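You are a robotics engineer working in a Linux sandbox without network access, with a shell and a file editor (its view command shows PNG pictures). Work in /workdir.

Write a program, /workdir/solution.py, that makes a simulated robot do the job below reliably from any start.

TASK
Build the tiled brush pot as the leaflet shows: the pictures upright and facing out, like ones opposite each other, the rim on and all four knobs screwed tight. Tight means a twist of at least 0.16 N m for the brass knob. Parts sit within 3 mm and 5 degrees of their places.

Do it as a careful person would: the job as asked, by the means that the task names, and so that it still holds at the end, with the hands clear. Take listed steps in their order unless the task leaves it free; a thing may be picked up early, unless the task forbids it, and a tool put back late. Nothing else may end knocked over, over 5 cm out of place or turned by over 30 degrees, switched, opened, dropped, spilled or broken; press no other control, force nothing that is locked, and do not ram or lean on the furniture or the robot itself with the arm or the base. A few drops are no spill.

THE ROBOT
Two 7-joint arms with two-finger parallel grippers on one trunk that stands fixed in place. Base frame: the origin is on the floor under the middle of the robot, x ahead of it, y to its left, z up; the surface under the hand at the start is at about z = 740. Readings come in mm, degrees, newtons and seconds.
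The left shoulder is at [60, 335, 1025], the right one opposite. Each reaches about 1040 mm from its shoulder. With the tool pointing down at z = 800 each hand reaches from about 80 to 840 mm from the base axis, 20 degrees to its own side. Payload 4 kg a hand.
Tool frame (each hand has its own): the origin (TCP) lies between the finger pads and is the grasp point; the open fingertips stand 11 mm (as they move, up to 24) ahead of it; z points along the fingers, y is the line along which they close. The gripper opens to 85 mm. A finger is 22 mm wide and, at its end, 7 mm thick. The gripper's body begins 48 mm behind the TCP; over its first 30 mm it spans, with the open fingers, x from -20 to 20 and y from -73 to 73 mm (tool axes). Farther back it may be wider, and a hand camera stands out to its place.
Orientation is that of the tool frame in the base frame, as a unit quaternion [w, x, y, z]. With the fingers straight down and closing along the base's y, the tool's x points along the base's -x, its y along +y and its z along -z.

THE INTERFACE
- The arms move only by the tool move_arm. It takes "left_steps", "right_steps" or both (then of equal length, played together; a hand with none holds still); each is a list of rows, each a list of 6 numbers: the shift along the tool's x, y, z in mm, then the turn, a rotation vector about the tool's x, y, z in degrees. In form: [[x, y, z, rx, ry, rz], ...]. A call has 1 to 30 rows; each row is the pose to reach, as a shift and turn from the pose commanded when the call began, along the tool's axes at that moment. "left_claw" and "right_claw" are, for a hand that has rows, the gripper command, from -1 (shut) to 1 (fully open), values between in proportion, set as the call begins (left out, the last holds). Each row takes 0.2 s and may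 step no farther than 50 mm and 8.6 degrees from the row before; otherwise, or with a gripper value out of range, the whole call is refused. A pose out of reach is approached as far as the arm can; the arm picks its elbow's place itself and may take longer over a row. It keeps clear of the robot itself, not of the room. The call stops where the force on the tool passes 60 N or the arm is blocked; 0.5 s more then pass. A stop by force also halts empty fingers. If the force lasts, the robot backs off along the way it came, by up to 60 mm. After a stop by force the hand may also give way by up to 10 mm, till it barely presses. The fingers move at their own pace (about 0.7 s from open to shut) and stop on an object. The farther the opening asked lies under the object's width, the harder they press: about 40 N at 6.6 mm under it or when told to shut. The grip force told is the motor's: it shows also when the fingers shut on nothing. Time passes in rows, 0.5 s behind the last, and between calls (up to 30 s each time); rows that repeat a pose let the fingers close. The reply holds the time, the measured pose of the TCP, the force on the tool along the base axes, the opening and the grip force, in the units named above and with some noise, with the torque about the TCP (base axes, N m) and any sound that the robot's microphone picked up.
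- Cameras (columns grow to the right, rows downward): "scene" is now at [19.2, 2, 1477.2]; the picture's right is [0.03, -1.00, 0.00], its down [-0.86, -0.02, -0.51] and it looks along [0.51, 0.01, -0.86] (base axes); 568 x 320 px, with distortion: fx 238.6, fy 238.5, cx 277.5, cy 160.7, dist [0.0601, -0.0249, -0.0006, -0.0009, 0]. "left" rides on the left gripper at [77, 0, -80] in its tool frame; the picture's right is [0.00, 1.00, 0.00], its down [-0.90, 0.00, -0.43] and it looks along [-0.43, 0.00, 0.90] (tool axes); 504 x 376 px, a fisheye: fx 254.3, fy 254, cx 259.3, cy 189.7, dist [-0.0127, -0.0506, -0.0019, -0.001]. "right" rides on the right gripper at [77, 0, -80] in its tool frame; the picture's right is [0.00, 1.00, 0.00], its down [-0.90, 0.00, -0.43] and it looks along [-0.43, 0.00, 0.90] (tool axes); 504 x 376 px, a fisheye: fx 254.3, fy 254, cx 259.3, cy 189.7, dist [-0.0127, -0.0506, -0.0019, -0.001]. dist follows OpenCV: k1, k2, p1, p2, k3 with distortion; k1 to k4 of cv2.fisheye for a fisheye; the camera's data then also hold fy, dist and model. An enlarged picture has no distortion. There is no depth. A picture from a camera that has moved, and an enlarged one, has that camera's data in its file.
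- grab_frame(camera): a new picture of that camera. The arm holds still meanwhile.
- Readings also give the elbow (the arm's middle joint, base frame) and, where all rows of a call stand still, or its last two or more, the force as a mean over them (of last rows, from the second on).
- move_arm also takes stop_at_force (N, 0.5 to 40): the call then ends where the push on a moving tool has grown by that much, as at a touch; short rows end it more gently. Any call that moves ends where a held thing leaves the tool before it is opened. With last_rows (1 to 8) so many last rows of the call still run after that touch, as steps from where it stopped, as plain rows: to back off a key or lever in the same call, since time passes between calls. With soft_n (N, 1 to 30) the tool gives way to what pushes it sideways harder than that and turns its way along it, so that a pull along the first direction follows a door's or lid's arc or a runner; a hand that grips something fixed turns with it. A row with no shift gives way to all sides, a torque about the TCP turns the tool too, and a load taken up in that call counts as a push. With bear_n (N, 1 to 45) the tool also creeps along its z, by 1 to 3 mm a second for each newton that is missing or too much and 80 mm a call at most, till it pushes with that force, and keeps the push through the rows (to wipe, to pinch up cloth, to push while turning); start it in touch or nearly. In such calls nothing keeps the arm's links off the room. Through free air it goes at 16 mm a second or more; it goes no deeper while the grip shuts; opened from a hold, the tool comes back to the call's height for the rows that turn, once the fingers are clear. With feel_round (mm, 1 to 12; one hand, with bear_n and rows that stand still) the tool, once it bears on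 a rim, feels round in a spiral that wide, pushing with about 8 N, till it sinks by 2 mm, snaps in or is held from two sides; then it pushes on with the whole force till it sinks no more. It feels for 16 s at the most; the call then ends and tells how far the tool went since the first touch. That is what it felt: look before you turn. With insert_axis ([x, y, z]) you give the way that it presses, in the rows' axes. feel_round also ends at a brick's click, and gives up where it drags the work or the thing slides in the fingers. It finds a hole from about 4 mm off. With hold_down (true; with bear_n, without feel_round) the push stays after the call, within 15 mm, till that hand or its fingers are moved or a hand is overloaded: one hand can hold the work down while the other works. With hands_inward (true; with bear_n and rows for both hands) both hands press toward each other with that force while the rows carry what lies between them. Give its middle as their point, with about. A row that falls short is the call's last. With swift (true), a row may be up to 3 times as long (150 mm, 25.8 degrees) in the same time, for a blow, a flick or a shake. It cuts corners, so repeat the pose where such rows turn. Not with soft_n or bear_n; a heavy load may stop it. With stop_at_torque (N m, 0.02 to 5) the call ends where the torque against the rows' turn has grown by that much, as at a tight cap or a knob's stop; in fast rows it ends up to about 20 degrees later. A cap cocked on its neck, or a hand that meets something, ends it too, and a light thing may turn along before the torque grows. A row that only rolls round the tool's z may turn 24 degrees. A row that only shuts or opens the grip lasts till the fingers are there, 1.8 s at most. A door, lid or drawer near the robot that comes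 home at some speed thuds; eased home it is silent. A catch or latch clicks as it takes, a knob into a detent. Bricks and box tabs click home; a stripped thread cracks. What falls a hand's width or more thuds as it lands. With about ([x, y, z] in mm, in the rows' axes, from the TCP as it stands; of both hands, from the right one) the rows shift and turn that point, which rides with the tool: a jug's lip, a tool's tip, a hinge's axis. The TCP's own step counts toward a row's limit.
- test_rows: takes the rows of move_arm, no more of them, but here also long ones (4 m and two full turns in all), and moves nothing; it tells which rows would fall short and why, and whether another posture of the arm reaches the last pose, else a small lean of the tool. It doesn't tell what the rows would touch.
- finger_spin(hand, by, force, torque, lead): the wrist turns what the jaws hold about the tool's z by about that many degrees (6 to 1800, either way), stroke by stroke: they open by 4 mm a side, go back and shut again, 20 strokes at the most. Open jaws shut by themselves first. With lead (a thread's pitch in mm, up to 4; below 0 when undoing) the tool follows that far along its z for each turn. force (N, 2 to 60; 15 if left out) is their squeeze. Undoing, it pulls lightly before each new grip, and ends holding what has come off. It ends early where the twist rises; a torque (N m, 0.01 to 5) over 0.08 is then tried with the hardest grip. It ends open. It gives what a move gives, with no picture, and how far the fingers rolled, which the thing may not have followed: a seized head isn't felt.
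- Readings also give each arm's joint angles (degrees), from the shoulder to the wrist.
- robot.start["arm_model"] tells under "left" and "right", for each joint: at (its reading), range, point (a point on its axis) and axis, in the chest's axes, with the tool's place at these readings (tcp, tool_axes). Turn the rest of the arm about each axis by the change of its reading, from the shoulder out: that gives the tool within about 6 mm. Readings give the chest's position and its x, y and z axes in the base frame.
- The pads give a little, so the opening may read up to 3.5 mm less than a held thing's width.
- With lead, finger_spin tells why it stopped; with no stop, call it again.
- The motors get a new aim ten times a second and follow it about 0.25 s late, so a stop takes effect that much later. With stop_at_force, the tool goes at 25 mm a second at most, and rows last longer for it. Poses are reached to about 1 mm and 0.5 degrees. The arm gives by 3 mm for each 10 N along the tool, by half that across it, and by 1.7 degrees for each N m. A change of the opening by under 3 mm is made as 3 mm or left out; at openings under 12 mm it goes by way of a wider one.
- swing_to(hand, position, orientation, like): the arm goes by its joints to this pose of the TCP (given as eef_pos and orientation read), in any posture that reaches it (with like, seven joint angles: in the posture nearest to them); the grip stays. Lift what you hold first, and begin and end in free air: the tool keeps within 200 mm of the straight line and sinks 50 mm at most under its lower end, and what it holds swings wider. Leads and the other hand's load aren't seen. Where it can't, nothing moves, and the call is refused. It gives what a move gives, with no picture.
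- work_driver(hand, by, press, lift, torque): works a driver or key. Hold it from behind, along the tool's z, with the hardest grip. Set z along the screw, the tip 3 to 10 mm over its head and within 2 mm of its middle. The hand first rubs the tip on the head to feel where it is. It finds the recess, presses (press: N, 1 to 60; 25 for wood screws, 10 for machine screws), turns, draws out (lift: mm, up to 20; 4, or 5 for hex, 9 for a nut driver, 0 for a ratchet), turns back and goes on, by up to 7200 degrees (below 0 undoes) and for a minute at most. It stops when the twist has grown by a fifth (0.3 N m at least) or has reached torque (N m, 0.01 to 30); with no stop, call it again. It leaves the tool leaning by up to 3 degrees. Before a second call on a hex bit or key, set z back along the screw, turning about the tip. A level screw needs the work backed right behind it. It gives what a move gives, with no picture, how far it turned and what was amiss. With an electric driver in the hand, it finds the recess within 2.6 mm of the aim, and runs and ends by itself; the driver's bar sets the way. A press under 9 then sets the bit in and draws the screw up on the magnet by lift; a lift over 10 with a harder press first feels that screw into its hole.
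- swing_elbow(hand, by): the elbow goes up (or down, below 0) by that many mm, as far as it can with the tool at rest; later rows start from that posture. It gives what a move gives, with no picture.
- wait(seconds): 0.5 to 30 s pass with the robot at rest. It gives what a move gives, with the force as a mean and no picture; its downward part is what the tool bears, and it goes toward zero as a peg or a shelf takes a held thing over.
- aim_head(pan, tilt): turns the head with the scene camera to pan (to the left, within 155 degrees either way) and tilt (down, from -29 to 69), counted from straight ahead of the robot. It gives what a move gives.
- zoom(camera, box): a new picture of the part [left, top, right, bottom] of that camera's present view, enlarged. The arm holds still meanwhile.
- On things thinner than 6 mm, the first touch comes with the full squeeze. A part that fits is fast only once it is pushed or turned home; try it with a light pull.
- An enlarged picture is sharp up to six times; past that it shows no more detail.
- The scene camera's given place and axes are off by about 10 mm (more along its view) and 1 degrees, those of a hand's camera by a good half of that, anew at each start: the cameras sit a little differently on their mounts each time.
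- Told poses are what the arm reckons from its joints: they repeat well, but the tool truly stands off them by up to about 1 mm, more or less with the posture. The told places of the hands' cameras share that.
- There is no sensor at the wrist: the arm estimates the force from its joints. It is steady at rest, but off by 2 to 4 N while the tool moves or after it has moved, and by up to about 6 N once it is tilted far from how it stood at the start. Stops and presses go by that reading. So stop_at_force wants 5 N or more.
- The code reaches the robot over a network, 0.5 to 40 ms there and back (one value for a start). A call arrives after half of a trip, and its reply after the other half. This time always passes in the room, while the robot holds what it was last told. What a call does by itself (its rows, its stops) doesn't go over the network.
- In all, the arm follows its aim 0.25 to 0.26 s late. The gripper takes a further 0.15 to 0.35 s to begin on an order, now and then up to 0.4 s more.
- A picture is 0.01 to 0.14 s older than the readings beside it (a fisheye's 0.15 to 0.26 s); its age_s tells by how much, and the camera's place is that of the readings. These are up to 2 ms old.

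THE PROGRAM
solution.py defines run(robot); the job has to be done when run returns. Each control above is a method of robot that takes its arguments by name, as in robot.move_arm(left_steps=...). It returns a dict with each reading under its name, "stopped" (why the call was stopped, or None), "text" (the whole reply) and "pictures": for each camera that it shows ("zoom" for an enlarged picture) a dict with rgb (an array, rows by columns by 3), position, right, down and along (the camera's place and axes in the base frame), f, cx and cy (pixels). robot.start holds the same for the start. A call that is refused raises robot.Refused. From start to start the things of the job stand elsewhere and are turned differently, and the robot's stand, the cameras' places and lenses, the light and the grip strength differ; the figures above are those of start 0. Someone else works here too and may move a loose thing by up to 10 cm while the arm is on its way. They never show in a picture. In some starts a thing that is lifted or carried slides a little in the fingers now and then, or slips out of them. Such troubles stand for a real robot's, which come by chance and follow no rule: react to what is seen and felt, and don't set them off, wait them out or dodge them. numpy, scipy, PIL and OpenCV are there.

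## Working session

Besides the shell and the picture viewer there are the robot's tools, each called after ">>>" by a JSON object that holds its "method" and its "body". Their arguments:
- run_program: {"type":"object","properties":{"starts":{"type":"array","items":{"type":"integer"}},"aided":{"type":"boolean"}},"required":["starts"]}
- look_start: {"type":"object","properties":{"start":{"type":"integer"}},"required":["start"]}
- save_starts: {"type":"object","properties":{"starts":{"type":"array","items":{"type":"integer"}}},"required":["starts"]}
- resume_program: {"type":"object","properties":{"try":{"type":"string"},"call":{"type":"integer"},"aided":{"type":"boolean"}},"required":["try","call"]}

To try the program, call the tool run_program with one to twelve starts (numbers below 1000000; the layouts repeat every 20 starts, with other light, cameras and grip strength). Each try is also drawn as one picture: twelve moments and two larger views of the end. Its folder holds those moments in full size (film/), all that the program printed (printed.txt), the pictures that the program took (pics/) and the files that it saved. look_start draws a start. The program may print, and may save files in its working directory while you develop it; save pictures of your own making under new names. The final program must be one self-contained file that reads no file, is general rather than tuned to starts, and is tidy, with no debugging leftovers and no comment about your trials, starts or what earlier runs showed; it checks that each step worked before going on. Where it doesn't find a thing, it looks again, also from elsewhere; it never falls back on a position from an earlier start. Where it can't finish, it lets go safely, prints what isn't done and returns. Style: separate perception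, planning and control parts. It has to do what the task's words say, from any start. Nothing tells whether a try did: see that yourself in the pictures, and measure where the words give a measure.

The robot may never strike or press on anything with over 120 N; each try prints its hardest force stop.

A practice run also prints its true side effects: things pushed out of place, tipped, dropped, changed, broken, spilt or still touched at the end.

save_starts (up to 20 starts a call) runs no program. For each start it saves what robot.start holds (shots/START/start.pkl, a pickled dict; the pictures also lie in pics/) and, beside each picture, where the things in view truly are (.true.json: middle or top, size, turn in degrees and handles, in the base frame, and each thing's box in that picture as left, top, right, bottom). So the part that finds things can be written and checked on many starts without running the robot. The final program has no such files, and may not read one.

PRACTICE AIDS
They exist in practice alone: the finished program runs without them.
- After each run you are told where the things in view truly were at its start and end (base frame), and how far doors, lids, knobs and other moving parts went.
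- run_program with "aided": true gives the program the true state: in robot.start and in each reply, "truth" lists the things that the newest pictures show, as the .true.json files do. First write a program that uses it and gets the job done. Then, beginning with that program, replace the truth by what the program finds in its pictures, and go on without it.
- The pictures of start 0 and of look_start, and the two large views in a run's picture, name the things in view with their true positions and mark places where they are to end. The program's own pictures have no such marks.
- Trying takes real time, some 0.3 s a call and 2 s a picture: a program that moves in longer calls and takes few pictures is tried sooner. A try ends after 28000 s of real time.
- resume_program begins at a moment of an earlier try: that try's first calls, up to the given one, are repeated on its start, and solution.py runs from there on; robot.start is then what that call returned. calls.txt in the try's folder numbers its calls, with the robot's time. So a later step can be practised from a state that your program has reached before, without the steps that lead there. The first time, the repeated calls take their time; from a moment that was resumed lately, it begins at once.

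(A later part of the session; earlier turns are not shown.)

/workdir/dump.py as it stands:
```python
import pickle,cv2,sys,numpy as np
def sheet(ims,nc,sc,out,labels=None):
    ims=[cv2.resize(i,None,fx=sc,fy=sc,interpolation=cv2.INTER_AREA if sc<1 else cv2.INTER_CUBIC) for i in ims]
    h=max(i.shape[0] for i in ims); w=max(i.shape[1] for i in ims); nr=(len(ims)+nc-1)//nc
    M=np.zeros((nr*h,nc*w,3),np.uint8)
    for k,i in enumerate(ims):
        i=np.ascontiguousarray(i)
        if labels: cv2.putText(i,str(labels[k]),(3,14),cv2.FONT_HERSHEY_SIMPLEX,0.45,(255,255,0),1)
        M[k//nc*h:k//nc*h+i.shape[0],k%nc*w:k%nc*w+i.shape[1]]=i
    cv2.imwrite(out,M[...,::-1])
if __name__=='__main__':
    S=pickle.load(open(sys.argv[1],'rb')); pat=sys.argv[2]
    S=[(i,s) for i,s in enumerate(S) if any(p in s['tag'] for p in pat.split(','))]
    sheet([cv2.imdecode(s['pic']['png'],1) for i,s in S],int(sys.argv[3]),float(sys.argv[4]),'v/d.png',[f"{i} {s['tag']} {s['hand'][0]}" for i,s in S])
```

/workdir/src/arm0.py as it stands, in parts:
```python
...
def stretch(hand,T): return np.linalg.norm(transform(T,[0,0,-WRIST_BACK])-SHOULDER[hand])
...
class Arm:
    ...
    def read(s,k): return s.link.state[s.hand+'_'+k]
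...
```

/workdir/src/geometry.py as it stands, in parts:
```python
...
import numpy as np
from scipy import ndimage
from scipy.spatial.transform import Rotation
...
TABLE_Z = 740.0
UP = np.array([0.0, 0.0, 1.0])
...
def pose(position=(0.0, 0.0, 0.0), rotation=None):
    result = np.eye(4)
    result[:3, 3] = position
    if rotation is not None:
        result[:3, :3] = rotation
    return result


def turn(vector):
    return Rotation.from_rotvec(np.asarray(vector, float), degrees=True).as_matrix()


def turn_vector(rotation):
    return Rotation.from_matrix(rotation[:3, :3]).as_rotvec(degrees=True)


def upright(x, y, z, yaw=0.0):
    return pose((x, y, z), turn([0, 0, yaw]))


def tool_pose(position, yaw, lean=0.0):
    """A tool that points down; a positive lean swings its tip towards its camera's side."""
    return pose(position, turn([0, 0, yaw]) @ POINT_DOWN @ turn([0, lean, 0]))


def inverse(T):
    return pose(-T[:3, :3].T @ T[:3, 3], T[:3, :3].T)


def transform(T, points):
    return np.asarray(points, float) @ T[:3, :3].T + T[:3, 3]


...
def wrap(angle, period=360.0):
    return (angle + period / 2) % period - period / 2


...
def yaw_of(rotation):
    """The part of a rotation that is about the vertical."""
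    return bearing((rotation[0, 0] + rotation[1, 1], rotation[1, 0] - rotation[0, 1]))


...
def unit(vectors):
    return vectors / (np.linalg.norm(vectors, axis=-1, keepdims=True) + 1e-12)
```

View /workdir/v/d1.png

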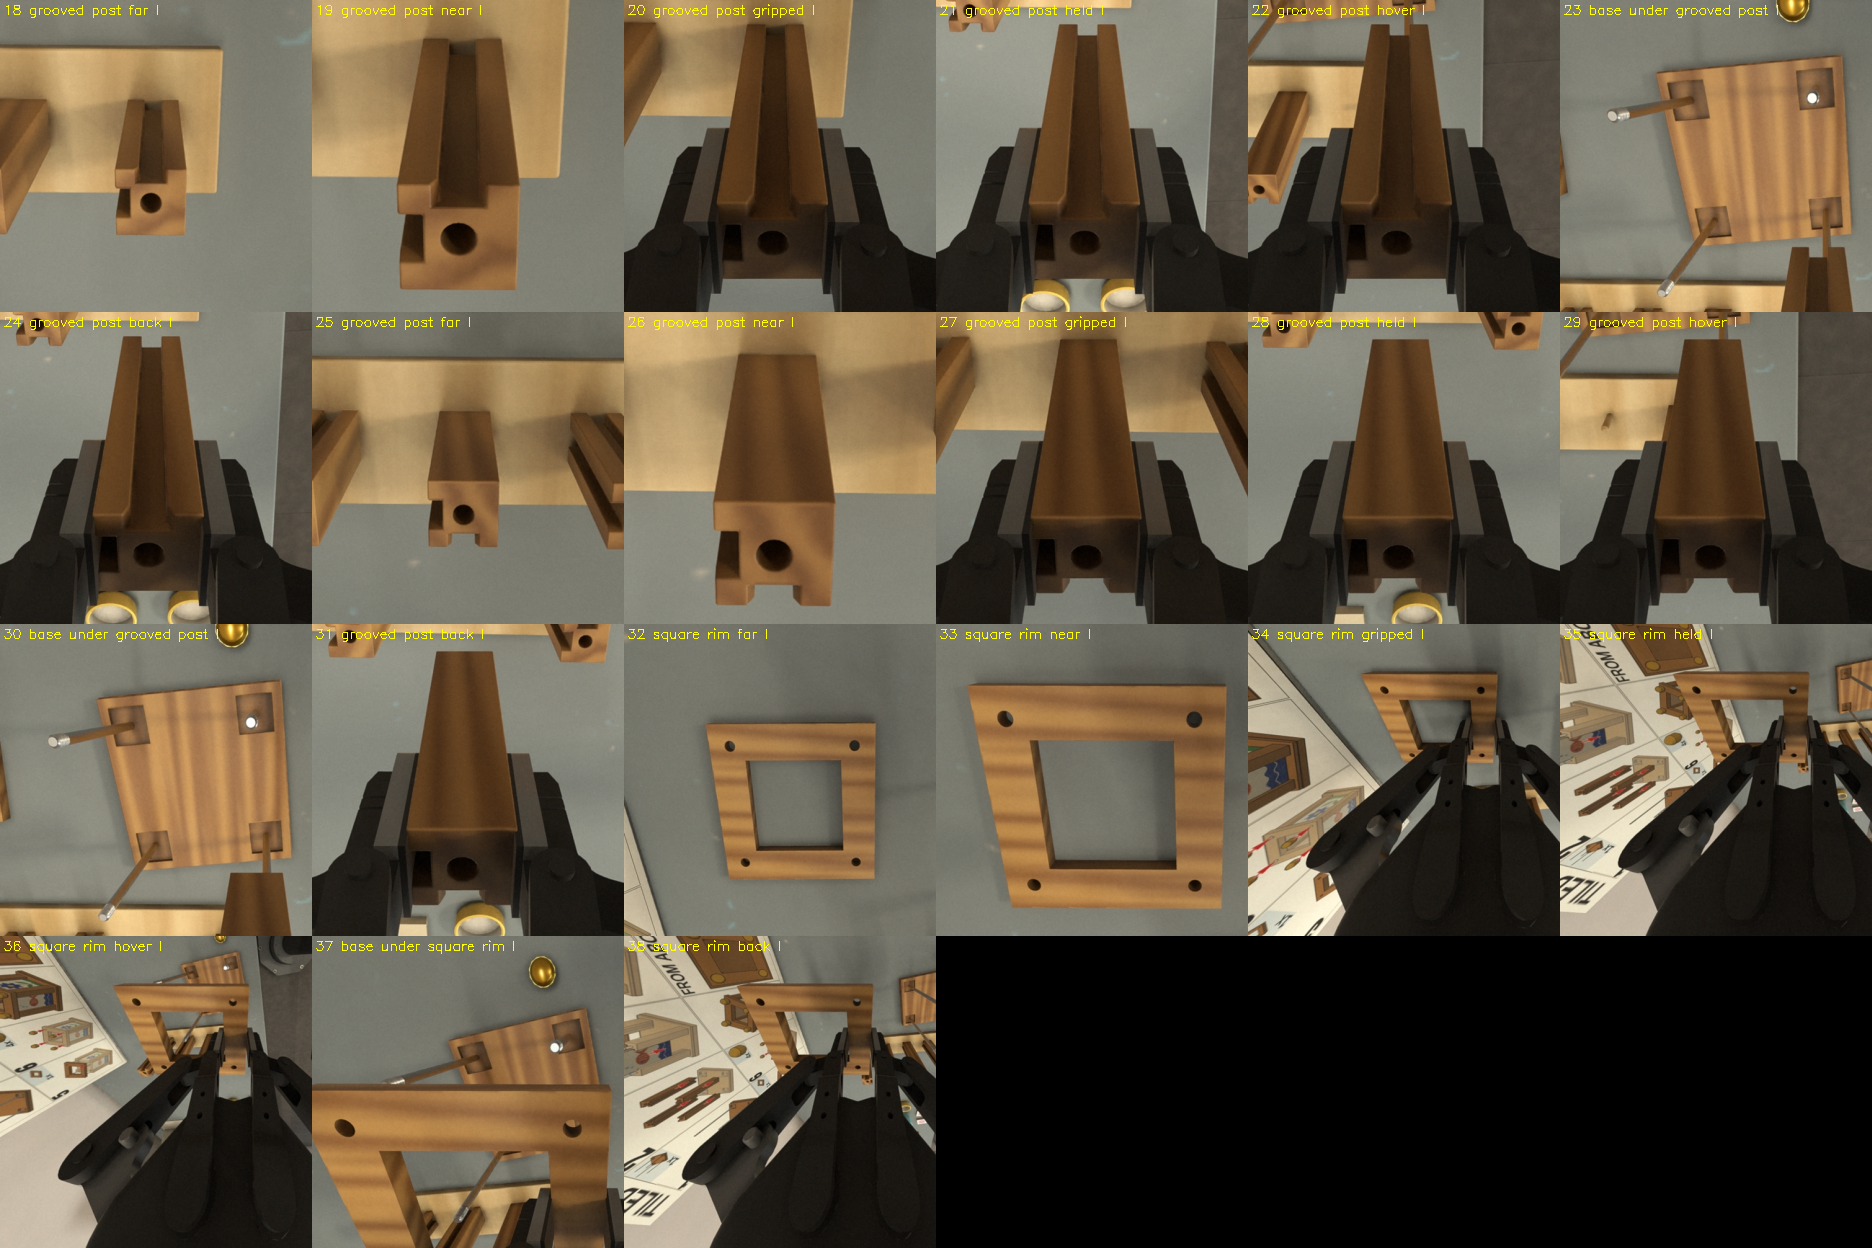

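View /workdir/v/d.png

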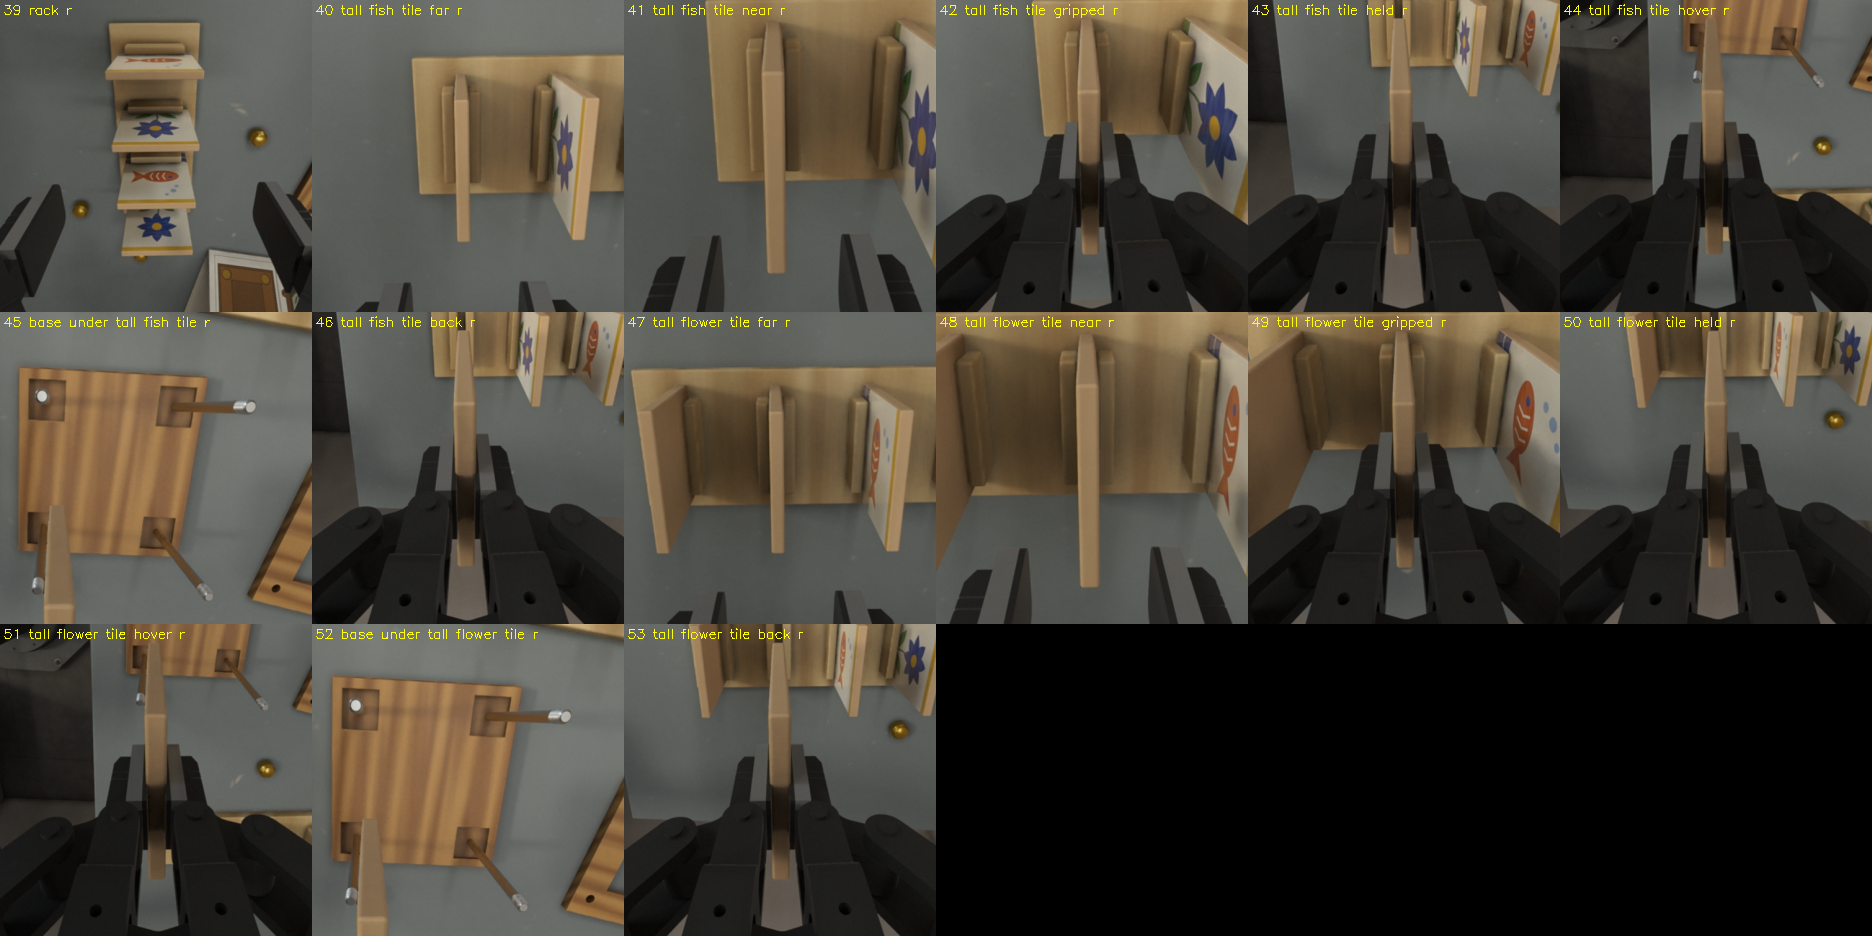

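```bash
cd /workdir; cat > lay.py <<'E'
import json,pickle,numpy as np
exec(open('src/geometry.py').read()); exec(open('src/arm0.py').read())
def layout(s):
    th={}
    for c in ['scene','left','right']:
        for t in json.load(open(f'shots/{s}/pics/000_{c}.true.json'))['things']: th[(t['name'],tuple(t['centre']))]=t
    by={}
    for (n,c),t in th.items(): by.setdefault(n,[]).append(upright(c[0],c[1],t['foot_top_z'][0],t['yaw']))
    return by
if __name__=='__main__':
  for s in range(20):
    by=layout(s); b=by['pot base'][0]; d=pickle.load(open(f'shots/{s}/start.pkl','rb'))
    rods=transform(b,[[x,y,159] for x in(-45,45) for y in(-45,45)])
    st=[[int(stretch(h,tool_pose(r,0))) for r in rods] for h in('left','right')]
    print(s,b[:2,3],int(yaw_of(b)),st,'best',max(map(min,zip(*st))),[round(j) for j in d['left_joint angles']],[round(j) for j in d['right_joint angles']])
E
python lay.py; python - <<'E'
import pickle
d=pickle.load(open('/workdir/shots/2/start.pkl','rb'))
print(d.keys()); print(d['arm_model']['left'])
print({k:(v if k!='rgb' else v.shape) for k,v in d['pictures']['left'].items()})
E
```

```text
0 [454.  30.] 167 [[554, 587, 475, 513], [627, 559, 582, 508]] best 559 [2, 21, -38, 82, 12, 82, 141] [-14, 28, -48, 78, 21, 83, 147]
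1 [ 530. -121.] 19 [[702, 622, 738, 662], [504, 511, 589, 595]] best 595 [1, 17, -33, 83, 9, 83, 146] [-37, 34, -81, 81, 34, 93, 140]
2 [408.  59.] -124 [[438, 521, 445, 527], [595, 605, 510, 522]] best 522 [133, -48, 80, 96, 47, 93, 126] [13, 22, -26, 78, 9, 82, 141]
3 [454.  84.] -89 [[444, 517, 494, 560], [607, 664, 543, 606]] best 560 [-5, 28, -36, 81, 16, 77, 148] [-36, 39, -80, 90, 39, 84, 134]
4 [596. -17.] 25 [[683, 607, 726, 655], [603, 613, 690, 698]] best 690 [-16, 25, -39, 92, 17, 68, 153] [-32, 34, -75, 83, 33, 87, 139]
5 [ 468. -141.] -176 [[647, 713, 593, 665], [542, 514, 467, 434]] best 542 [15, 35, -24, 67, 13, 80, 143] [8, 34, 48, 77, -25, 79, -141]
6 [507.  83.] 172 [[571, 600, 491, 524], [699, 635, 648, 578]] best 600 [14, 38, 50, 75, -29, 80, -145] [6, 23, -35, 83, 13, 78, 139]
7 [523. -19.] -7 [[598, 552, 670, 629], [529, 589, 597, 650]] best 629 [-3, 13, -32, 87, 7, 82, 151] [1, 33, -38, 76, 20, 78, 142]
8 [635. -57.] -52 [[665, 693, 750, 775], [614, 699, 633, 716]] best 716 [-7, 30, -39, 82, 19, 75, 146] [-25, 33, -64, 85, 30, 80, 139]
9 [ 540. -100.] -70 [[615, 658, 694, 732], [529, 613, 520, 605]] best 613 [8, 35, -34, 71, 19, 79, 140] [-26, 32, -60, 91, 29, 74, 142]
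10 [479.  34.] -175 [[555, 607, 488, 546], [647, 600, 582, 528]] best 600 [-21, 27, -50, 89, 22, 74, 148] [-11, 19, -49, 87, 15, 80, 142]
11 [571.  -9.] 108 [[703, 653, 638, 582], [666, 581, 686, 604]] best 666 [1, 29, -32, 75, 15, 81, 148] [-28, 34, -70, 84, 32, 84, 139]
12 [640. -83.] -171 [[741, 799, 676, 740], [712, 691, 629, 606]] best 712 [-4, 24, -32, 78, 13, 81, 153] [-11, 31, -49, 78, 23, 81, 143]
13 [594.  -7.] 8 [[658, 599, 721, 667], [596, 633, 677, 710]] best 677 [-35, 29, -62, 81, 25, 85, 154] [-7, 32, -44, 79, 22, 78, 143]
14 [551.  63.] -99 [[536, 618, 567, 646], [664, 719, 597, 657]] best 646 [-16, 22, -38, 90, 14, 72, 156] [-1, 20, -39, 81, 12, 84, 142]
15 [547.  28.] -94 [[546, 624, 589, 662], [633, 695, 574, 642]] best 642 [-5, 28, -34, 85, 16, 71, 149] [-10, 30, -48, 76, 22, 83, 144]
16 [506. 100.] 180 [[557, 594, 480, 522], [710, 653, 651, 588]] best 594 [-36, 28, -68, 87, 26, 83, 147] [22, 24, -17, 78, 7, 78, 141]
17 [576. -54.] -66 [[613, 657, 691, 730], [578, 663, 570, 656]] best 657 [22, 22, -17, 73, 6, 85, 142] [24, 32, 54, 79, -26, 82, -151]
18 [472.  96.] -80 [[451, 519, 509, 570], [617, 684, 564, 636]] best 570 [-22, 24, -45, 91, 17, 73, 154] [6, 36, -38, 68, 21, 83, 139]
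19 [ 617. -111.] -125 [[691, 779, 697, 784], [643, 687, 568, 618]] best 687 [7, 23, -34, 82, 13, 79, 139] [-41, 29, -63, 92, 27, 76, 154]
dict_keys(['stopped', 'text', 't', 'left_eef_pos', 'left_orientation', 'left_force', 'left_moment', 'left_grip_width', 'left_grip_force', 'left_joint angles', 'left_elbow', 'right_eef_pos', 'right_orientation', 'right_force', 'right_moment', 'right_grip_width', 'right_grip_force', 'right_joint angles', 'right_elbow', 'chest position', 'chest axes', 'head pan, tilt', 'pictures', 'arm_model'])
{'at': [133.02, -47.75, 80.37, 95.81, 46.98, 93.22, 126.16], 'range': [[-175.0, 175.0], [-126.0, 126.0], [-175.0, 175.0], [2.0, 145.0], [-175.0, 175.0], [-117.0, 117.0], [-175.0, 175.0]], 'point': [[60.0, 330.0, -128.4], [63.9, 326.3, 0.0], [174.8, 435.8, 141.5], [277.4, 547.3, 287.6], [396.6, 377.0, 303.7], [458.9, 291.6, 309.6], [458.8, 291.6, 142.1]], 'axis': [[0.0, 0.0, -1.0], [0.7312, -0.6822, 0.0], [0.5049, 0.5412, 0.6724], [0.5746, 0.3706, -0.7297], [0.5896, -0.8058, 0.0551], [0.807, 0.5905, 0.0004], [-0.0003, 0.0011, -1.0]], 'slides': [False, False, False, False, False, False, False], 'tcp': [458.7, 291.8, 0.0], 'tool_axes': [[-1.0, -0.0007, 0.0003], [-0.0007, 1.0, 0.0011], [-0.0003, 0.0011, -1.0]]}
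{'position': array([ 381.6,  291.5, 1104.9]), 'right': array([0.0011, 1.    , 0.0023]), 'down': array([ 0.9025, -0.0019,  0.4308]), 'along': array([ 0.4308,  0.0016, -0.9025]), 'f': 254.3, 'cx': 259.3, 'cy': 189.7, 'fy': 254.0, 'dist': array([-0.0127, -0.0506, -0.0019, -0.001 ]), 'model': 'fisheye', 'age_s': 0.234, 'rgb': (376, 504, 3)}
```

```bash
cd /workdir; cat > t0.py <<'E'
import pickle,cv2,numpy as np
from dump import sheet
ims=[];lab=[]
for s in (1,2,4,8,12):
    S=pickle.load(open(f'runs/009_start{s}/shots.pkl','rb'))
    for i,x in enumerate(S):
        if x['tag'] in('brass knob near','brass knob gripped','brass knob held','brass knob hover'): ims.append(cv2.imdecode(x['pic']['png'],1)); lab.append(f"{s} {i} {x['tag']}")
sheet(ims[:8],4,0.9,'v/d.png',lab); print(lab)
E
python t0.py
```

```text
['1 55 brass knob near', '1 56 brass knob gripped', '1 57 brass knob held', '1 58 brass knob hover', '8 55 brass knob near', '8 56 brass knob gripped', '8 57 brass knob held', '8 58 brass knob hover', '12 51 brass knob near', '12 52 brass knob gripped', '12 53 brass knob held', '12 54 brass knob hover']
```

View /workdir/v/d.png

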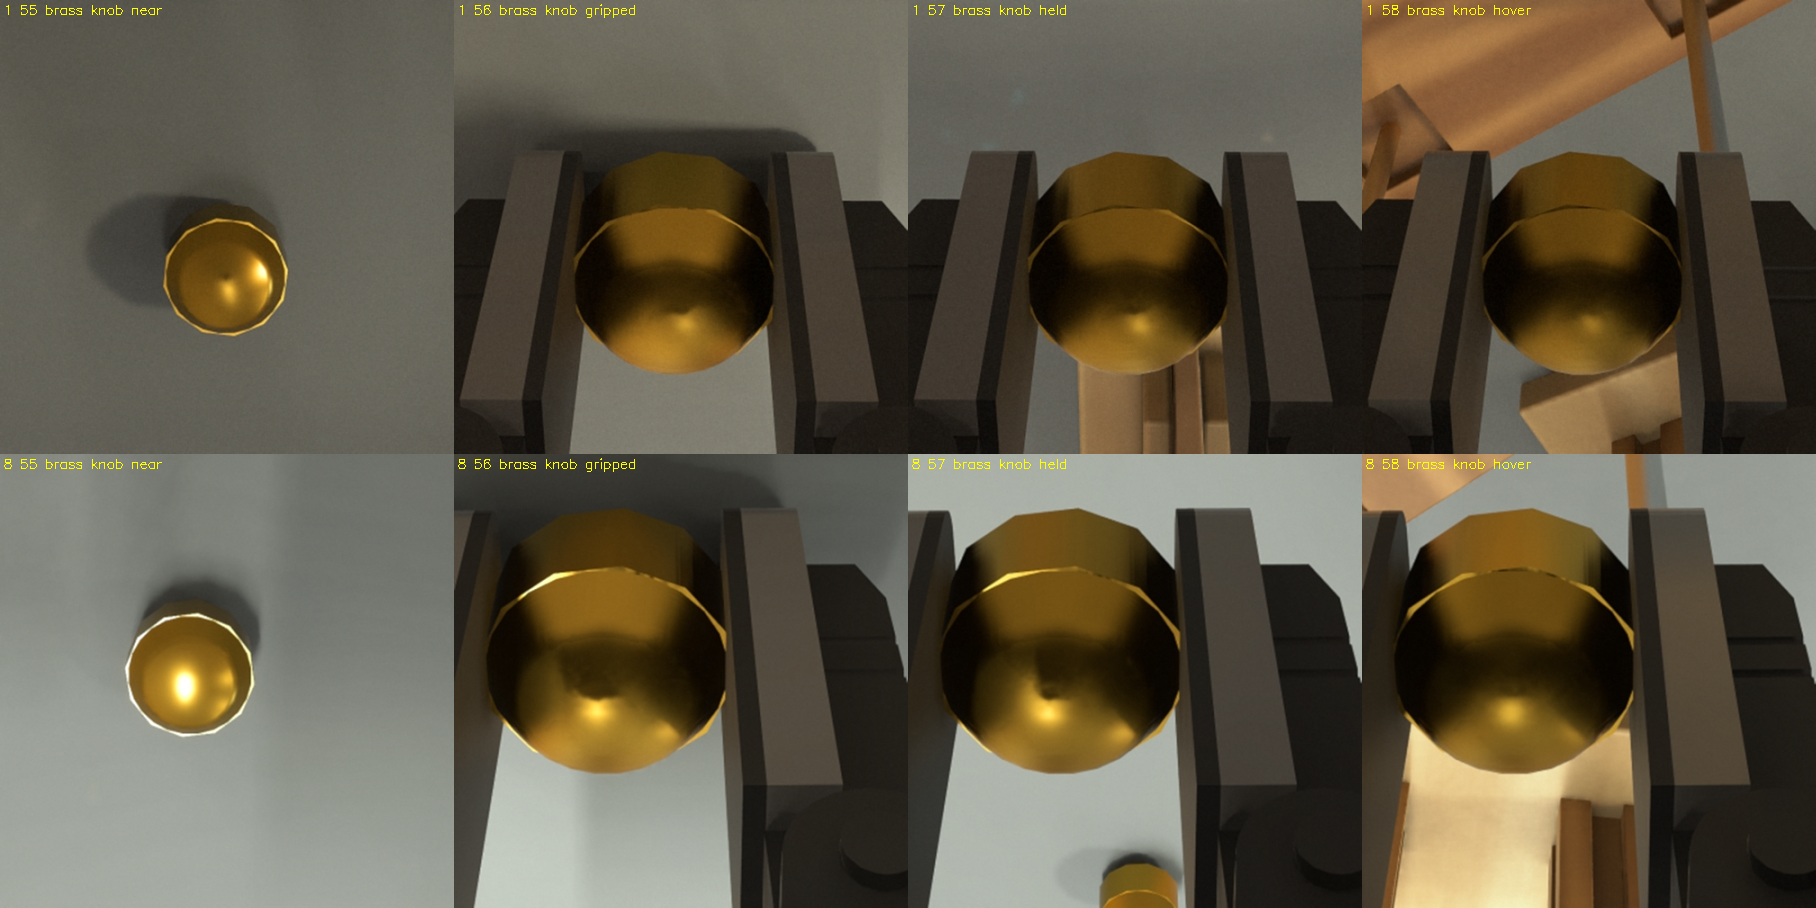

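```bash
cd /workdir; cat > src/parts.py <<'E'


# ======================================================================================
# Parts: what the kit, its holders and the gripper look like
# ======================================================================================

PITCH = 45.0  # from the middle of the pot to a rod, along either axis
CORNERS = [(-PITCH, -PITCH), (PITCH, -PITCH), (PITCH, PITCH), (-PITCH, PITCH)]
PLATE_TOP = 17.0
SOCKET_FLOOR = 12.0
ROD_TIP = 139.0
POST_HEIGHT = 105.0
TILE_HEIGHT = 99.0
RIM_HEIGHT = 12.0
KNOB_HEIGHT = 19.0
KNOB_SINK = 5.0  # how far a knob drops over a rod before its thread takes
HOLDER_TOP = 12.0
HOLDER_PLACES = (-93.0, -31.0, 31.0, 93.0)


@dataclass
class Shape:
    """Points along a body's edges, to match with pictures, and boxes that fill the body."""
    points: np.ndarray
    tangents: np.ndarray
    faces: np.ndarray  # the normals on both sides of each point
    sharp: np.ndarray  # sharp edges show even where they are not on the outline
    boxes: np.ndarray  # lowest and highest corner of each box

    @classmethod
    def build(cls, edges, boxes, spacing):
        rows = []
        for start, end, one, other, sharp in edges:
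            start, end = np.array(start, float), np.array(end, float)
            count = max(1, round(np.linalg.norm(end - start) / spacing))
            for share in (np.arange(count) + 0.5) / count:
                rows.append((start + share * (end - start), unit(end - start), (one, other), sharp))
        return cls(*(np.array(column) for column in zip(*rows)), np.array(boxes, float))


@dataclass(eq=False)
class Part:
    kind: str
    pose: np.ndarray
    shape: Shape = None
    picture: str = None

    def __post_init__(self):
        self.shape = self.shape or SHAPES[self.kind]

    def at(self, new_pose):
        return Part(self.kind, new_pose, self.shape, self.picture)

    @property
    def corners(self):
        return transform(self.pose, box_corners(self.shape.boxes).reshape(-1, 3))

    @property
    def middle(self):
        return (self.corners.min(0) + self.corners.max(0)) / 2


def box(half_x, half_y, bottom, top, x=0.0, y=0.0):
    return [(x - half_x, y - half_y, bottom), (x + half_x, y + half_y, top)]


def box_corners(boxes):
    return np.array([list(itertools.product(*zip(*one))) for one in boxes])


def rectangle(half_x, half_y, x=0.0, y=0.0):
    return np.array([(-half_x, -half_y), (half_x, -half_y), (half_x, half_y), (-half_x, half_y)]) + (x, y)


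def polygon(radius, sides, x=0.0, y=0.0):
    angles = (np.arange(sides) + 0.5) * 2 * np.pi / sides
    return radius * np.c_[np.cos(angles), np.sin(angles)] + (x, y)


def prism_edges(outline, bottom, top):
    """Edges of an upright prism; the outline runs anticlockwise, or clockwise round a hole."""
    following = np.roll(outline, -1, 0)
    sides = unit(following - outline)
    outward = np.c_[sides[:, 1], -sides[:, 0], np.zeros(len(sides))]
    edges = []
    for i, (a, b) in enumerate(zip(outline, following)):
        edges.append(((*a, top), (*b, top), outward[i], UP, True))
        edges.append(((*a, bottom), (*b, bottom), outward[i], -UP, True))
        bend = np.cross(outward[i - 1], outward[i])[2]
        if bend > 0:
            edges.append(((*a, bottom), (*a, top), outward[i - 1], outward[i], bend > 0.7))
    return edges


def hole_edges(outline, top):
    return [edge for edge in prism_edges(outline[::-1], top - 1, top) if edge[0][2] == top]


def lathe_edges(profile, sides, x=0.0, y=0.0):
    """Edges of a round body, from the radii and heights of its side; only its top ring is sharp."""
    rings = [np.c_[polygon(radius, sides, x, y), np.full(sides, z)] for radius, z in profile]
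    normals = [unit(np.cross(np.roll(low, -1, 0) - low, high - low)) for low, high in zip(rings, rings[1:])]
    normals.append(np.tile(UP, (sides, 1)))
    edges = []
    for level, (low, high) in enumerate(zip(rings, rings[1:])):
        for i in range(sides):
            edges.append((low[i], high[i], normals[level][i - 1], normals[level][i], False))
            edges.append((high[i - 1], high[i], normals[level][i - 1], normals[level + 1][i - 1],
                          high is rings[-1] and profile[-1][0] > 1))
    return edges


def base_shape():
    edges = prism_edges(rectangle(65, 65), 0, PLATE_TOP)
    boxes = [box(65, 65, 0, PLATE_TOP)]
    for x, y in CORNERS:
        edges += hole_edges(rectangle(12.65, 12.65, x, y), PLATE_TOP)
        edges += lathe_edges([(3, PLATE_TOP), (3, ROD_TIP - 1.2), (1.8, ROD_TIP)], 16, x, y)
        boxes.append(box(2.1, 2.1, PLATE_TOP, ROD_TIP, x, y))
    return Shape.build(edges, boxes, 4.0)


def post_shape():
    """The grooves are in the +x and +y faces."""
    outline = np.array([(-12, -12), (12, -12), (12, -5), (7, -5), (7, 5), (12, 5),
                        (12, 12), (5, 12), (5, 7), (-5, 7), (-5, 12), (-12, 12)], float)
    edges = prism_edges(outline, 0, POST_HEIGHT) + hole_edges(polygon(3.7, 12), POST_HEIGHT)
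    boxes = [[(x0, y0, 0), (x1, y1, POST_HEIGHT)] for x0, y0, x1, y1 in
             [(-12, -12, 7, 7), (-12, -12, 12, -5), (-12, -12, -5, 12), (5, 5, 12, 12)]]
    return Shape.build(edges, boxes, 3.0)


def tile_shape():
    """The picture is on the -y face."""
    edges = prism_edges(rectangle(37.5, 3.5), 0, TILE_HEIGHT)
    return Shape.build(edges, [box(37.5, 3.5, 0, TILE_HEIGHT)], 2.5)


def rim_shape():
    edges = prism_edges(rectangle(60, 60), 0, RIM_HEIGHT) + prism_edges(rectangle(35, 35)[::-1], 0, RIM_HEIGHT)
    for x, y in CORNERS:
        edges += hole_edges(polygon(3.8, 12, x, y), RIM_HEIGHT)
    boxes = [box(60, 12.5, 0, RIM_HEIGHT, y=side) for side in (-47.5, 47.5)]
    boxes += [box(12.5, 60, 0, RIM_HEIGHT, x=side) for side in (-47.5, 47.5)]
    return Shape.build(edges, boxes, 4.0)


def knob_shape():
    """Twelve flats under a dome; one flat faces +x."""
    angles = np.radians(np.linspace(0, 85, 7))
    dome = list(zip(10.3 * np.cos(angles), 9 + 10 * np.sin(angles)))
    edges = prism_edges(polygon(11, 12), 0, 9) + lathe_edges(dome, 24)
    boxes = [box(9.7, 4.5, 0, 11), box(4.5, 9.7, 0, 11), box(7, 7, 0, 12), box(4, 4, 0, 17)]
    return Shape.build(edges, boxes, 1.2)


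def holder_shape(half_width, fixture):
    edges = prism_edges(rectangle(half_width, 125), 0, HOLDER_TOP)
    boxes = [box(half_width, 125, 0, HOLDER_TOP)] + [box(*fixture, y=y) for y in HOLDER_PLACES]
    return Shape.build(edges, boxes, 5.0)


def block_shape(boxes):
    """A body that only hides things or stands in the way."""
    return Shape(np.zeros((0, 3)), np.zeros((0, 3)), np.zeros((0, 2, 3)), np.zeros(0, bool), np.array(boxes, float))


SHAPES = {
    'base': base_shape(), 'post': post_shape(), 'tile': tile_shape(), 'rim': rim_shape(), 'knob': knob_shape(),
    'stand': holder_shape(35, (3, 3, HOLDER_TOP, 34)), 'rack': holder_shape(47.5, (30, 10, HOLDER_TOP, 38)),
}


def fingertip_reach(opening):
    return 24 - 13 * (opening / 85) ** 2


def gripper_shape(opening):
    """Fingers, knuckles, body, camera and wrist, in the tool frame."""
    tip, half = fingertip_reach(opening), opening / 2
    boxes = [box(20, half + 31, -48, tip - 52), box(20, max(45, half + 31), -78, -48), box(40, 64, -150, -78),
             box(30, 25, -150, -62, x=70), box(48, 48, -350, -150)]
    for side in (-1, 1):
        boxes.append(box(11, 3.75, tip - 38, tip, y=side * (half + 3.75)))
        boxes.append(box(13, 5, tip - 38, tip - 12, y=side * (half + 12)))
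        boxes.append(box(19, 13, tip - 52, tip - 38, y=side * (half + 13)))
    return block_shape(boxes)


class Solids:
    """The boxes of several parts, in the base frame."""

    def __init__(self, parts):
        rows = [(part.pose[:3, :3], transform(part.pose, one.mean(0)), (one[1] - one[0]) / 2)
                for part in parts for one in part.shape.boxes]
        self.axes, self.middles, self.halves = (np.array(column) for column in zip(*rows))

    def local(self, points):
        return (points[None] - self.middles[:, None]) @ self.axes

    def distance(self, points):
        """From each point to the nearest box; below zero inside one."""
        outside = np.abs(self.local(points)) - self.halves[:, None]
        return (np.linalg.norm(np.maximum(outside, 0), axis=2) + np.minimum(outside.max(2), 0)).min(0)

    def hide(self, points, eye, margin):
        """Whether a box, grown by the margin, lies between each point and the eye."""
        start = self.local(points)
        ray = self.local(eye[None]) - start
        ray[np.abs(ray) < 1e-9] = 1e-9
        halves = self.halves[:, None] + margin
        one, other = (-halves - start) / ray, (halves - start) / ray
        enter, leave = np.minimum(one, other).max(2), np.maximum(one, other).min(2)
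        return ((enter < leave) & (leave > 0) & (enter < 1)).any(0)
E
cat > src/edges.py <<'E'


# ======================================================================================
# Perception, 1: matching a part's edges with pictures
# ======================================================================================

# How far a part may be from where it is expected: along x, y, z, then about x, y, z
ON_TABLE = (6.0, 6.0, 0.7, 0.1, 0.1, 4.0)
UNMOVED = (2.0, 2.0, 0.7, 0.1, 0.1, 1.0)
IN_HOLDER = (4.0, 4.0, 1.0, 1.0, 1.0, 4.0)
IN_FINGERS = (2.5, 0.6, 4.0, 0.5, 2.0, 0.7)
ANY_WAY = (6.0, 6.0, 5.0, 1.0, 1.0, 3.0)

# Brightness and two colour differences; wood and table often differ only in colour
CONTRASTS = np.array([[0.3, 0.5, 0.2], [0.8, 0.0, -0.8], [0.4, -0.8, 0.4]])


@dataclass
class View:
    """An undistorted picture from a hand's camera."""
    image: np.ndarray
    camera: np.ndarray
    focal: float
    centre: np.ndarray
    gripper: Part

    @property
    def eye(self):
        return self.camera[:3, 3]

    def project(self, points):
        """Pixel positions, and whether they are in the picture."""
        local = transform(inverse(self.camera), points)
        pixels = self.focal * local[..., :2] / np.maximum(local[..., 2:], 1.0) + self.centre
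        size = np.array(self.image.shape[1::-1])
        return pixels, (local[..., 2] > 1) & np.all((pixels > 1) & (pixels < size - 2), axis=-1)

    def sample(self, points, layer=None):
        """Values of the picture, or of a layer of the same size, at a two-dimensional array of points."""
        pixels = self.project(points)[0].astype(np.float32)
        return cv2.remap(self.image if layer is None else layer, pixels[..., 0], pixels[..., 1],
                         cv2.INTER_LINEAR, borderMode=cv2.BORDER_REPLICATE)

    def shows(self, points, others=()):
        return self.project(points)[1] & ~Solids([self.gripper, *others]).hide(points, self.eye, 0.5)


@dataclass
class Edges:
    """Visible edge points, and the contrast met at a row of offsets across each of them."""
    points: np.ndarray
    normals: np.ndarray
    grain: np.ndarray  # millimetres per pixel
    offsets: np.ndarray
    contrast: np.ndarray

    def slopes(self, frame):
        """How far each point moves across its edge for each small shift and turn of the frame."""
        points, normals = transform(inverse(frame), self.points), self.normals @ frame[:3, :3]
        return np.c_[normals, np.radians(np.cross(points, normals))]

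    def nearest(self, expected, spread):
        """Offset and contrast of the best edge near the expected offset."""
        c = self.contrast
        peaks = (c[:, 1:-1] >= c[:, :-2]) & (c[:, 1:-1] > c[:, 2:])
        nearness = np.exp(-0.5 * ((self.offsets[1:-1] - expected[:, None]) / spread[:, None]) ** 2)
        best = np.argmax(peaks * c[:, 1:-1] * nearness, axis=1) + 1
        rows = np.arange(len(c))
        before, at, after = (c[rows, best + k] for k in (-1, 0, 1))
        between = np.clip(0.5 * (before - after) / np.minimum(before - 2 * at + after, -1e-6), -0.5, 0.5)
        return self.offsets[best] + between * (self.offsets[1] - self.offsets[0]), at * peaks[rows, best - 1]


@dataclass
class Match:
    motion: np.ndarray  # takes the parts from where they were expected to where they are
    support: float  # the share of their visible edges that the pictures confirm
    count: int


def visible_edges(parts, view, others):
    points = np.concatenate([transform(part.pose, part.shape.points) for part in parts])
    tangents = np.concatenate([part.shape.tangents @ part.pose[:3, :3].T for part in parts])
    faces = np.concatenate([part.shape.faces @ part.pose[:3, :3].T for part in parts])
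    sharp = np.concatenate([part.shape.sharp for part in parts])
    sight = unit(view.eye - points)
    facing = np.einsum('nkj,nj->nk', faces, sight) > 0
    normals = np.cross(tangents, sight)
    keep = np.where(sharp, facing.any(1), facing[:, 0] != facing[:, 1]) & (np.linalg.norm(normals, axis=1) > 0.15)
    keep[keep] = view.shows(points[keep], others) & ~Solids(parts).hide(points[keep], view.eye, -0.4)
    return points[keep], unit(normals[keep]), np.cross(sight, unit(normals))[keep]


def read_edges(parts, views, others, reach):
    offsets = np.linspace(-reach, reach, 81)
    step = offsets[1] - offsets[0]
    rows = []
    for view in views:
        points, normals, tangents = visible_edges(parts, view, others)
        if len(points) == 0:
            continue
        grain = transform(inverse(view.camera), points)[:, 2] / view.focal
        across = points[:, None] + offsets[:, None] * normals[:, None]
        colours = np.mean([view.sample(across + (k * grain[:, None] * tangents)[:, None]) for k in (-2, 0, 2)], axis=0)
        blur = max(0.8, np.median(grain) / step, 0.1 / step)
        change = ndimage.gaussian_filter1d(colours @ CONTRASTS.T, blur, axis=1, order=1, mode='nearest')
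        level = ndimage.gaussian_filter1d(colours.mean(2), 6 * blur, axis=1, mode='nearest')
        strength = np.linalg.norm(change, axis=2) * blur / (level + 25)
        strength = np.maximum(strength - 0.7 * ndimage.gaussian_filter1d(strength, 4 * blur, axis=1, mode='nearest'), 0)
        rows.append((points, normals, grain, strength / (strength + 0.02)))
    if not rows:
        return None
    points, normals, grain, contrast = (np.concatenate(column) for column in zip(*rows))
    return Edges(points, normals, grain, offsets, contrast)


def search_motion(edges, frame, slack):
    """The small motion, within the slack, that lays the edges on the most contrast."""
    random = np.random.default_rng(0)
    chosen = random.permutation(len(edges.points))[:300]
    slopes, contrast = edges.slopes(frame)[chosen], edges.contrast[chosen]
    step = edges.offsets[1] - edges.offsets[0]
    best = np.zeros((1, 6))
    for scale in (1.0, 0.3, 0.12, 0.05):
        tries = np.r_[best, best[random.integers(len(best), size=2500)] + random.normal(size=(2500, 6)) * slack * scale]
        field_ = ndimage.gaussian_filter1d(contrast, max(0.7, 1.5 * scale / step), axis=1, mode='constant')
        field_ = np.pad(field_, ((0, 0), (1, 1)))
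        columns = np.clip(np.rint((tries @ slopes.T - edges.offsets[0]) / step).astype(int) + 1, 0, field_.shape[1] - 1)
        score = field_[np.arange(len(slopes)), columns].mean(1) * np.exp(-0.01 * np.sum((tries / slack) ** 2, axis=1))
        best = tries[np.argsort(-score)[:40]]
    return best[0]


def refine_motion(edges, frame, slack, so_far):
    """A robust least-squares step onto the nearest edges, and the share of edges that it lands on."""
    slopes = edges.slopes(frame)
    tolerance = np.hypot(0.25, 0.8 * edges.grain)
    motion = np.zeros(6)
    for spread in (2.0, 1.5, 1.0, 1.0):
        offsets, contrast = edges.nearest(slopes @ motion, 1.5 * spread * tolerance)
        misfit = (offsets - slopes @ motion) / tolerance
        weights = contrast / (1 + (misfit / spread) ** 2) ** 2 / tolerance ** 2 * min(1.0, 100 / len(offsets))
        motion = np.linalg.solve(slopes.T @ (weights[:, None] * slopes) + np.diag(slack ** -2),
                                 slopes.T @ (weights * offsets) - so_far / slack ** 2)
    return motion, float(np.mean((np.abs(misfit) < 1.5) & (contrast > 0.2)))


def match(parts, views, slack, others=(), frame=None):
    """Move the parts as one body, about the frame, till their edges lie on those in the views."""
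    slack = np.array(slack, float)
    frame = pose(parts[0].middle, parts[0].pose[:3, :3]) if frame is None else frame
    step, support, edges = np.zeros(6), 0.0, None
    for stage in ('search', 'refine', 'refine'):
        moved = frame @ pose(step[:3], turn(step[3:]))
        placed = [part.at(moved @ inverse(frame) @ part.pose) for part in parts]
        edges = read_edges(placed, views, others, 2.5 * slack[:3].max() + 2 if stage == 'search' else 3.0)
        if edges is None or len(edges.points) < 15:
            return Match(np.eye(4), 0.0, 0)
        if stage == 'search':
            step = search_motion(edges, frame, slack)
        else:
            change, support = refine_motion(edges, pose(moved[:3, 3], frame[:3, :3]), slack, step)
            step = step + change
    return Match(frame @ pose(step[:3], turn(step[3:])) @ inverse(frame), support, len(edges.points))


def camera_error(views, poses):
    """How a camera really sits against its told place, from the poses that it saw of one standing part."""
    centre = pose(UP * ROD_TIP / 2)

    def misfit(guess):
        error, part = pose(guess[:3], turn(guess[3:6])), upright(*guess[6:]) @ centre
        rows = [guess[:3] / 6, guess[3:6] / 1.0, [(guess[8] - TABLE_Z) / 0.3]]
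        for view, seen in zip(views, poses):
            off = inverse(part) @ view.camera @ error @ inverse(view.camera) @ seen @ centre
            rows += [off[:3, 3] / 0.5, turn_vector(off) / 0.15]
        return np.concatenate(rows)

    start = np.r_[np.zeros(6), poses[0][:2, 3], TABLE_Z, yaw_of(poses[0])]
    result = least_squares(misfit, start, loss='soft_l1')
    return pose(result.x[:3], turn(result.x[3:6])), upright(*result.x[6:]), float(np.sqrt(np.mean(result.fun ** 2)))
E
sed -i 's/^from scipy import ndimage/from scipy import ndimage\nfrom scipy.optimize import least_squares/' src/geometry.py
cat > dev.py <<'E'
import pickle,sys,time,json,os
for m in ('geometry','parts','edges','survey','planning'):
    if os.path.exists(f'/workdir/src/{m}.py'): exec(compile(open(f'/workdir/src/{m}.py').read(),m,'exec'))
from dump import sheet
np.set_printoptions(precision=2,suppress=True,linewidth=160)
def mkview(s,err=np.eye(4)):
    p=s['pic']; R=np.c_[p['right'],p['down'],p['along']]; U,_,V=np.linalg.svd(R)
    return View(cv2.imdecode(p['png'],1).astype(np.float32),pose(p['position'],U@V)@err,p['f'],np.array([p['cx'],p['cy']]),Part('gripper',s['tool'],gripper_shape(s['width'])))
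KIND={'pot base':'base','grooved post':'post','tall fish tile':'tile','tall flower tile':'tile','square rim':'rim','brass knob':'knob','peg stand':'stand','tile rack':'rack'}
def truth_parts(tr): return [Part(KIND[t['name']],upright(*t['centre'][:2],t['foot_top_z'][0],t['yaw'])) for t in tr if t['name'] in KIND]
def overlay(view,parts,others=(),sc=1):
    im=np.ascontiguousarray(cv2.resize(np.clip(view.image,0,255).astype(np.uint8),None,fx=sc,fy=sc,interpolation=cv2.INTER_CUBIC))
    e=read_edges(parts,[view],others,3.0)
    if e is None: return im
    tol=np.hypot(.25,.8*e.grain); o,c=e.nearest(np.zeros(len(tol)),1.5*tol); ok=(abs(o)<1.5*tol)&(c>.2)
    for u,k in zip((view.project(e.points)[0]+.5)*sc-.5,ok): cv2.circle(im,(int(u[0]*16),int(u[1]*16)),18,(0,255,0) if k else (255,0,255),-1,cv2.LINE_AA,4)
    return im
def moved(parts,m): return [p.at(m.motion@p.pose) for p in parts]
def load(s): return pickle.load(open(f'/workdir/runs/009_start{s}/shots.pkl','rb'))
E
cat > t1.py <<'E'
from dev import *
ims=[]; ERR={}
for st in (1,2,3,4,8,12):
    S=load(st)
    for hand in('left','right'):
        cal=[s for s in S if s['tag']=='cal' and s['hand']==hand]
        b=[p for s in cal for p in truth_parts(s['truth']) if p.kind=='base'][0]
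        vs=[mkview(s) for s in cal]; t=time.time()
        ms=[match([b],[v],ANY_WAY) for v in vs]
        err,P,r=camera_error(vs,[m.motion@b.pose for m in ms])
        ERR[st,hand]=err
        print(st,hand,'sup',np.array([m.support for m in ms]),'err',err[:3,3],turn_vector(err),'base',P[:3,3]-b.pose[:3,3],round(wrap(yaw_of(P)-yaw_of(b.pose)),2),'res',round(r,2),'t',round(time.time()-t,1))
        for s in cal:
            v=mkview(s,err); m=match([b.at(P)],[v],UNMOVED); D=m.motion@P
            if st in(1,2): print('      ',D[:3,3]-P[:3,3],turn_vector(m.motion),round(m.support,2),m.count)
        if st in (1,8): ims+=[overlay(v,moved([b],m)) for v,m in list(zip(vs,ms))[:3:2]]
sheet(ims,4,0.95,'v/d.png'); pickle.dump(ERR,open('v/err.pkl','wb'))
E
python t1.py
```

```text
1 left sup [0. 0. 0. 0. 0.] err [0. 0. 0.] [0. 0. 0.] base [0. 0. 0.] 0.0 res 0.0 t 0.0
       [0. 0. 0.] [0. 0. 0.] 0.0 0
       [0. 0. 0.] [0. 0. 0.] 0.0 0
       [0. 0. 0.] [0. 0. 0.] 0.0 0
       [0. 0. 0.] [0. 0. 0.] 0.0 0
       [0. 0. 0.] [0. 0. 0.] 0.0 0
1 right sup [0. 0. 0. 0. 0.] err [0. 0. 0.] [0. 0. 0.] base [0. 0. 0.] 0.0 res 0.0 t 0.0
       [0. 0. 0.] [0. 0. 0.] 0.0 0
       [0. 0. 0.] [0. 0. 0.] 0.0 0
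       [0. 0. 0.] [0. 0. 0.] 0.0 0
       [0. 0. 0.] [0. 0. 0.] 0.0 0
       [0. 0. 0.] [0. 0. 0.] 0.0 0
2 left sup [0. 0. 0. 0. 0.] err [0. 0. 0.] [0. 0. 0.] base [0. 0. 0.] 0.0 res 0.0 t 0.0
       [0. 0. 0.] [0. 0. 0.] 0.0 0
       [0. 0. 0.] [0. 0. 0.] 0.0 0
       [0. 0. 0.] [0. 0. 0.] 0.0 0
       [0. 0. 0.] [0. 0. 0.] 0.0 0
       [0. 0. 0.] [0. 0. 0.] 0.0 0
2 right sup [0. 0. 0. 0. 0.] err [0. 0. 0.] [0. 0. 0.] base [0. 0. 0.] 0.0 res 0.0 t 0.0
       [0. 0. 0.] [0. 0. 0.] 0.0 0
       [0. 0. 0.] [0. 0. 0.] 0.0 0
       [0. 0. 0.] [0. 0. 0.] 0.0 0
       [0. 0. 0.] [0. 0. 0.] 0.0 0
       [0. 0. 0.] [0. 0. 0.] 0.0 0
3 left sup [0. 0. 0. 0. 0.] err [0. 0. 0.] [0. 0. 0.] base [0. 0. 0.] 0.0 res 0.0 t 0.0
3 right sup [0. 0. 0. 0. 0.] err [0. 0. 0.] [0. 0. 0.] base [0. 0. 0.] 0.0 res 0.0 t 0.0
4 left sup [0. 0. 0. 0. 0.] err [0. 0. 0.] [0. 0. 0.] base [0. 0. 0.] 0.0 res 0.0 t 0.0
4 right sup [0. 0. 0. 0. 0.] err [0. 0. 0.] [0. 0. 0.] base [0. 0. 0.] 0.0 res 0.0 t 0.0
8 left sup [0. 0. 0. 0. 0.] err [0. 0. 0.] [0. 0. 0.] base [0. 0. 0.] 0.0 res 0.0 t 0.0
8 right sup [0. 0. 0. 0. 0.] err [0. 0. 0.] [0. 0. 0.] base [0. 0. 0.] 0.0 res 0.0 t 0.0
12 left sup [0. 0. 0. 0. 0.] err [0. 0. 0.] [0. 0. 0.] base [0. 0. 0.] 0.0 res 0.0 t 0.0
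12 right sup [0. 0. 0. 0. 0.] err [0. 0. 0.] [0. 0. 0.] base [0. 0. 0.] 0.0 res 0.0 t 0.0
```

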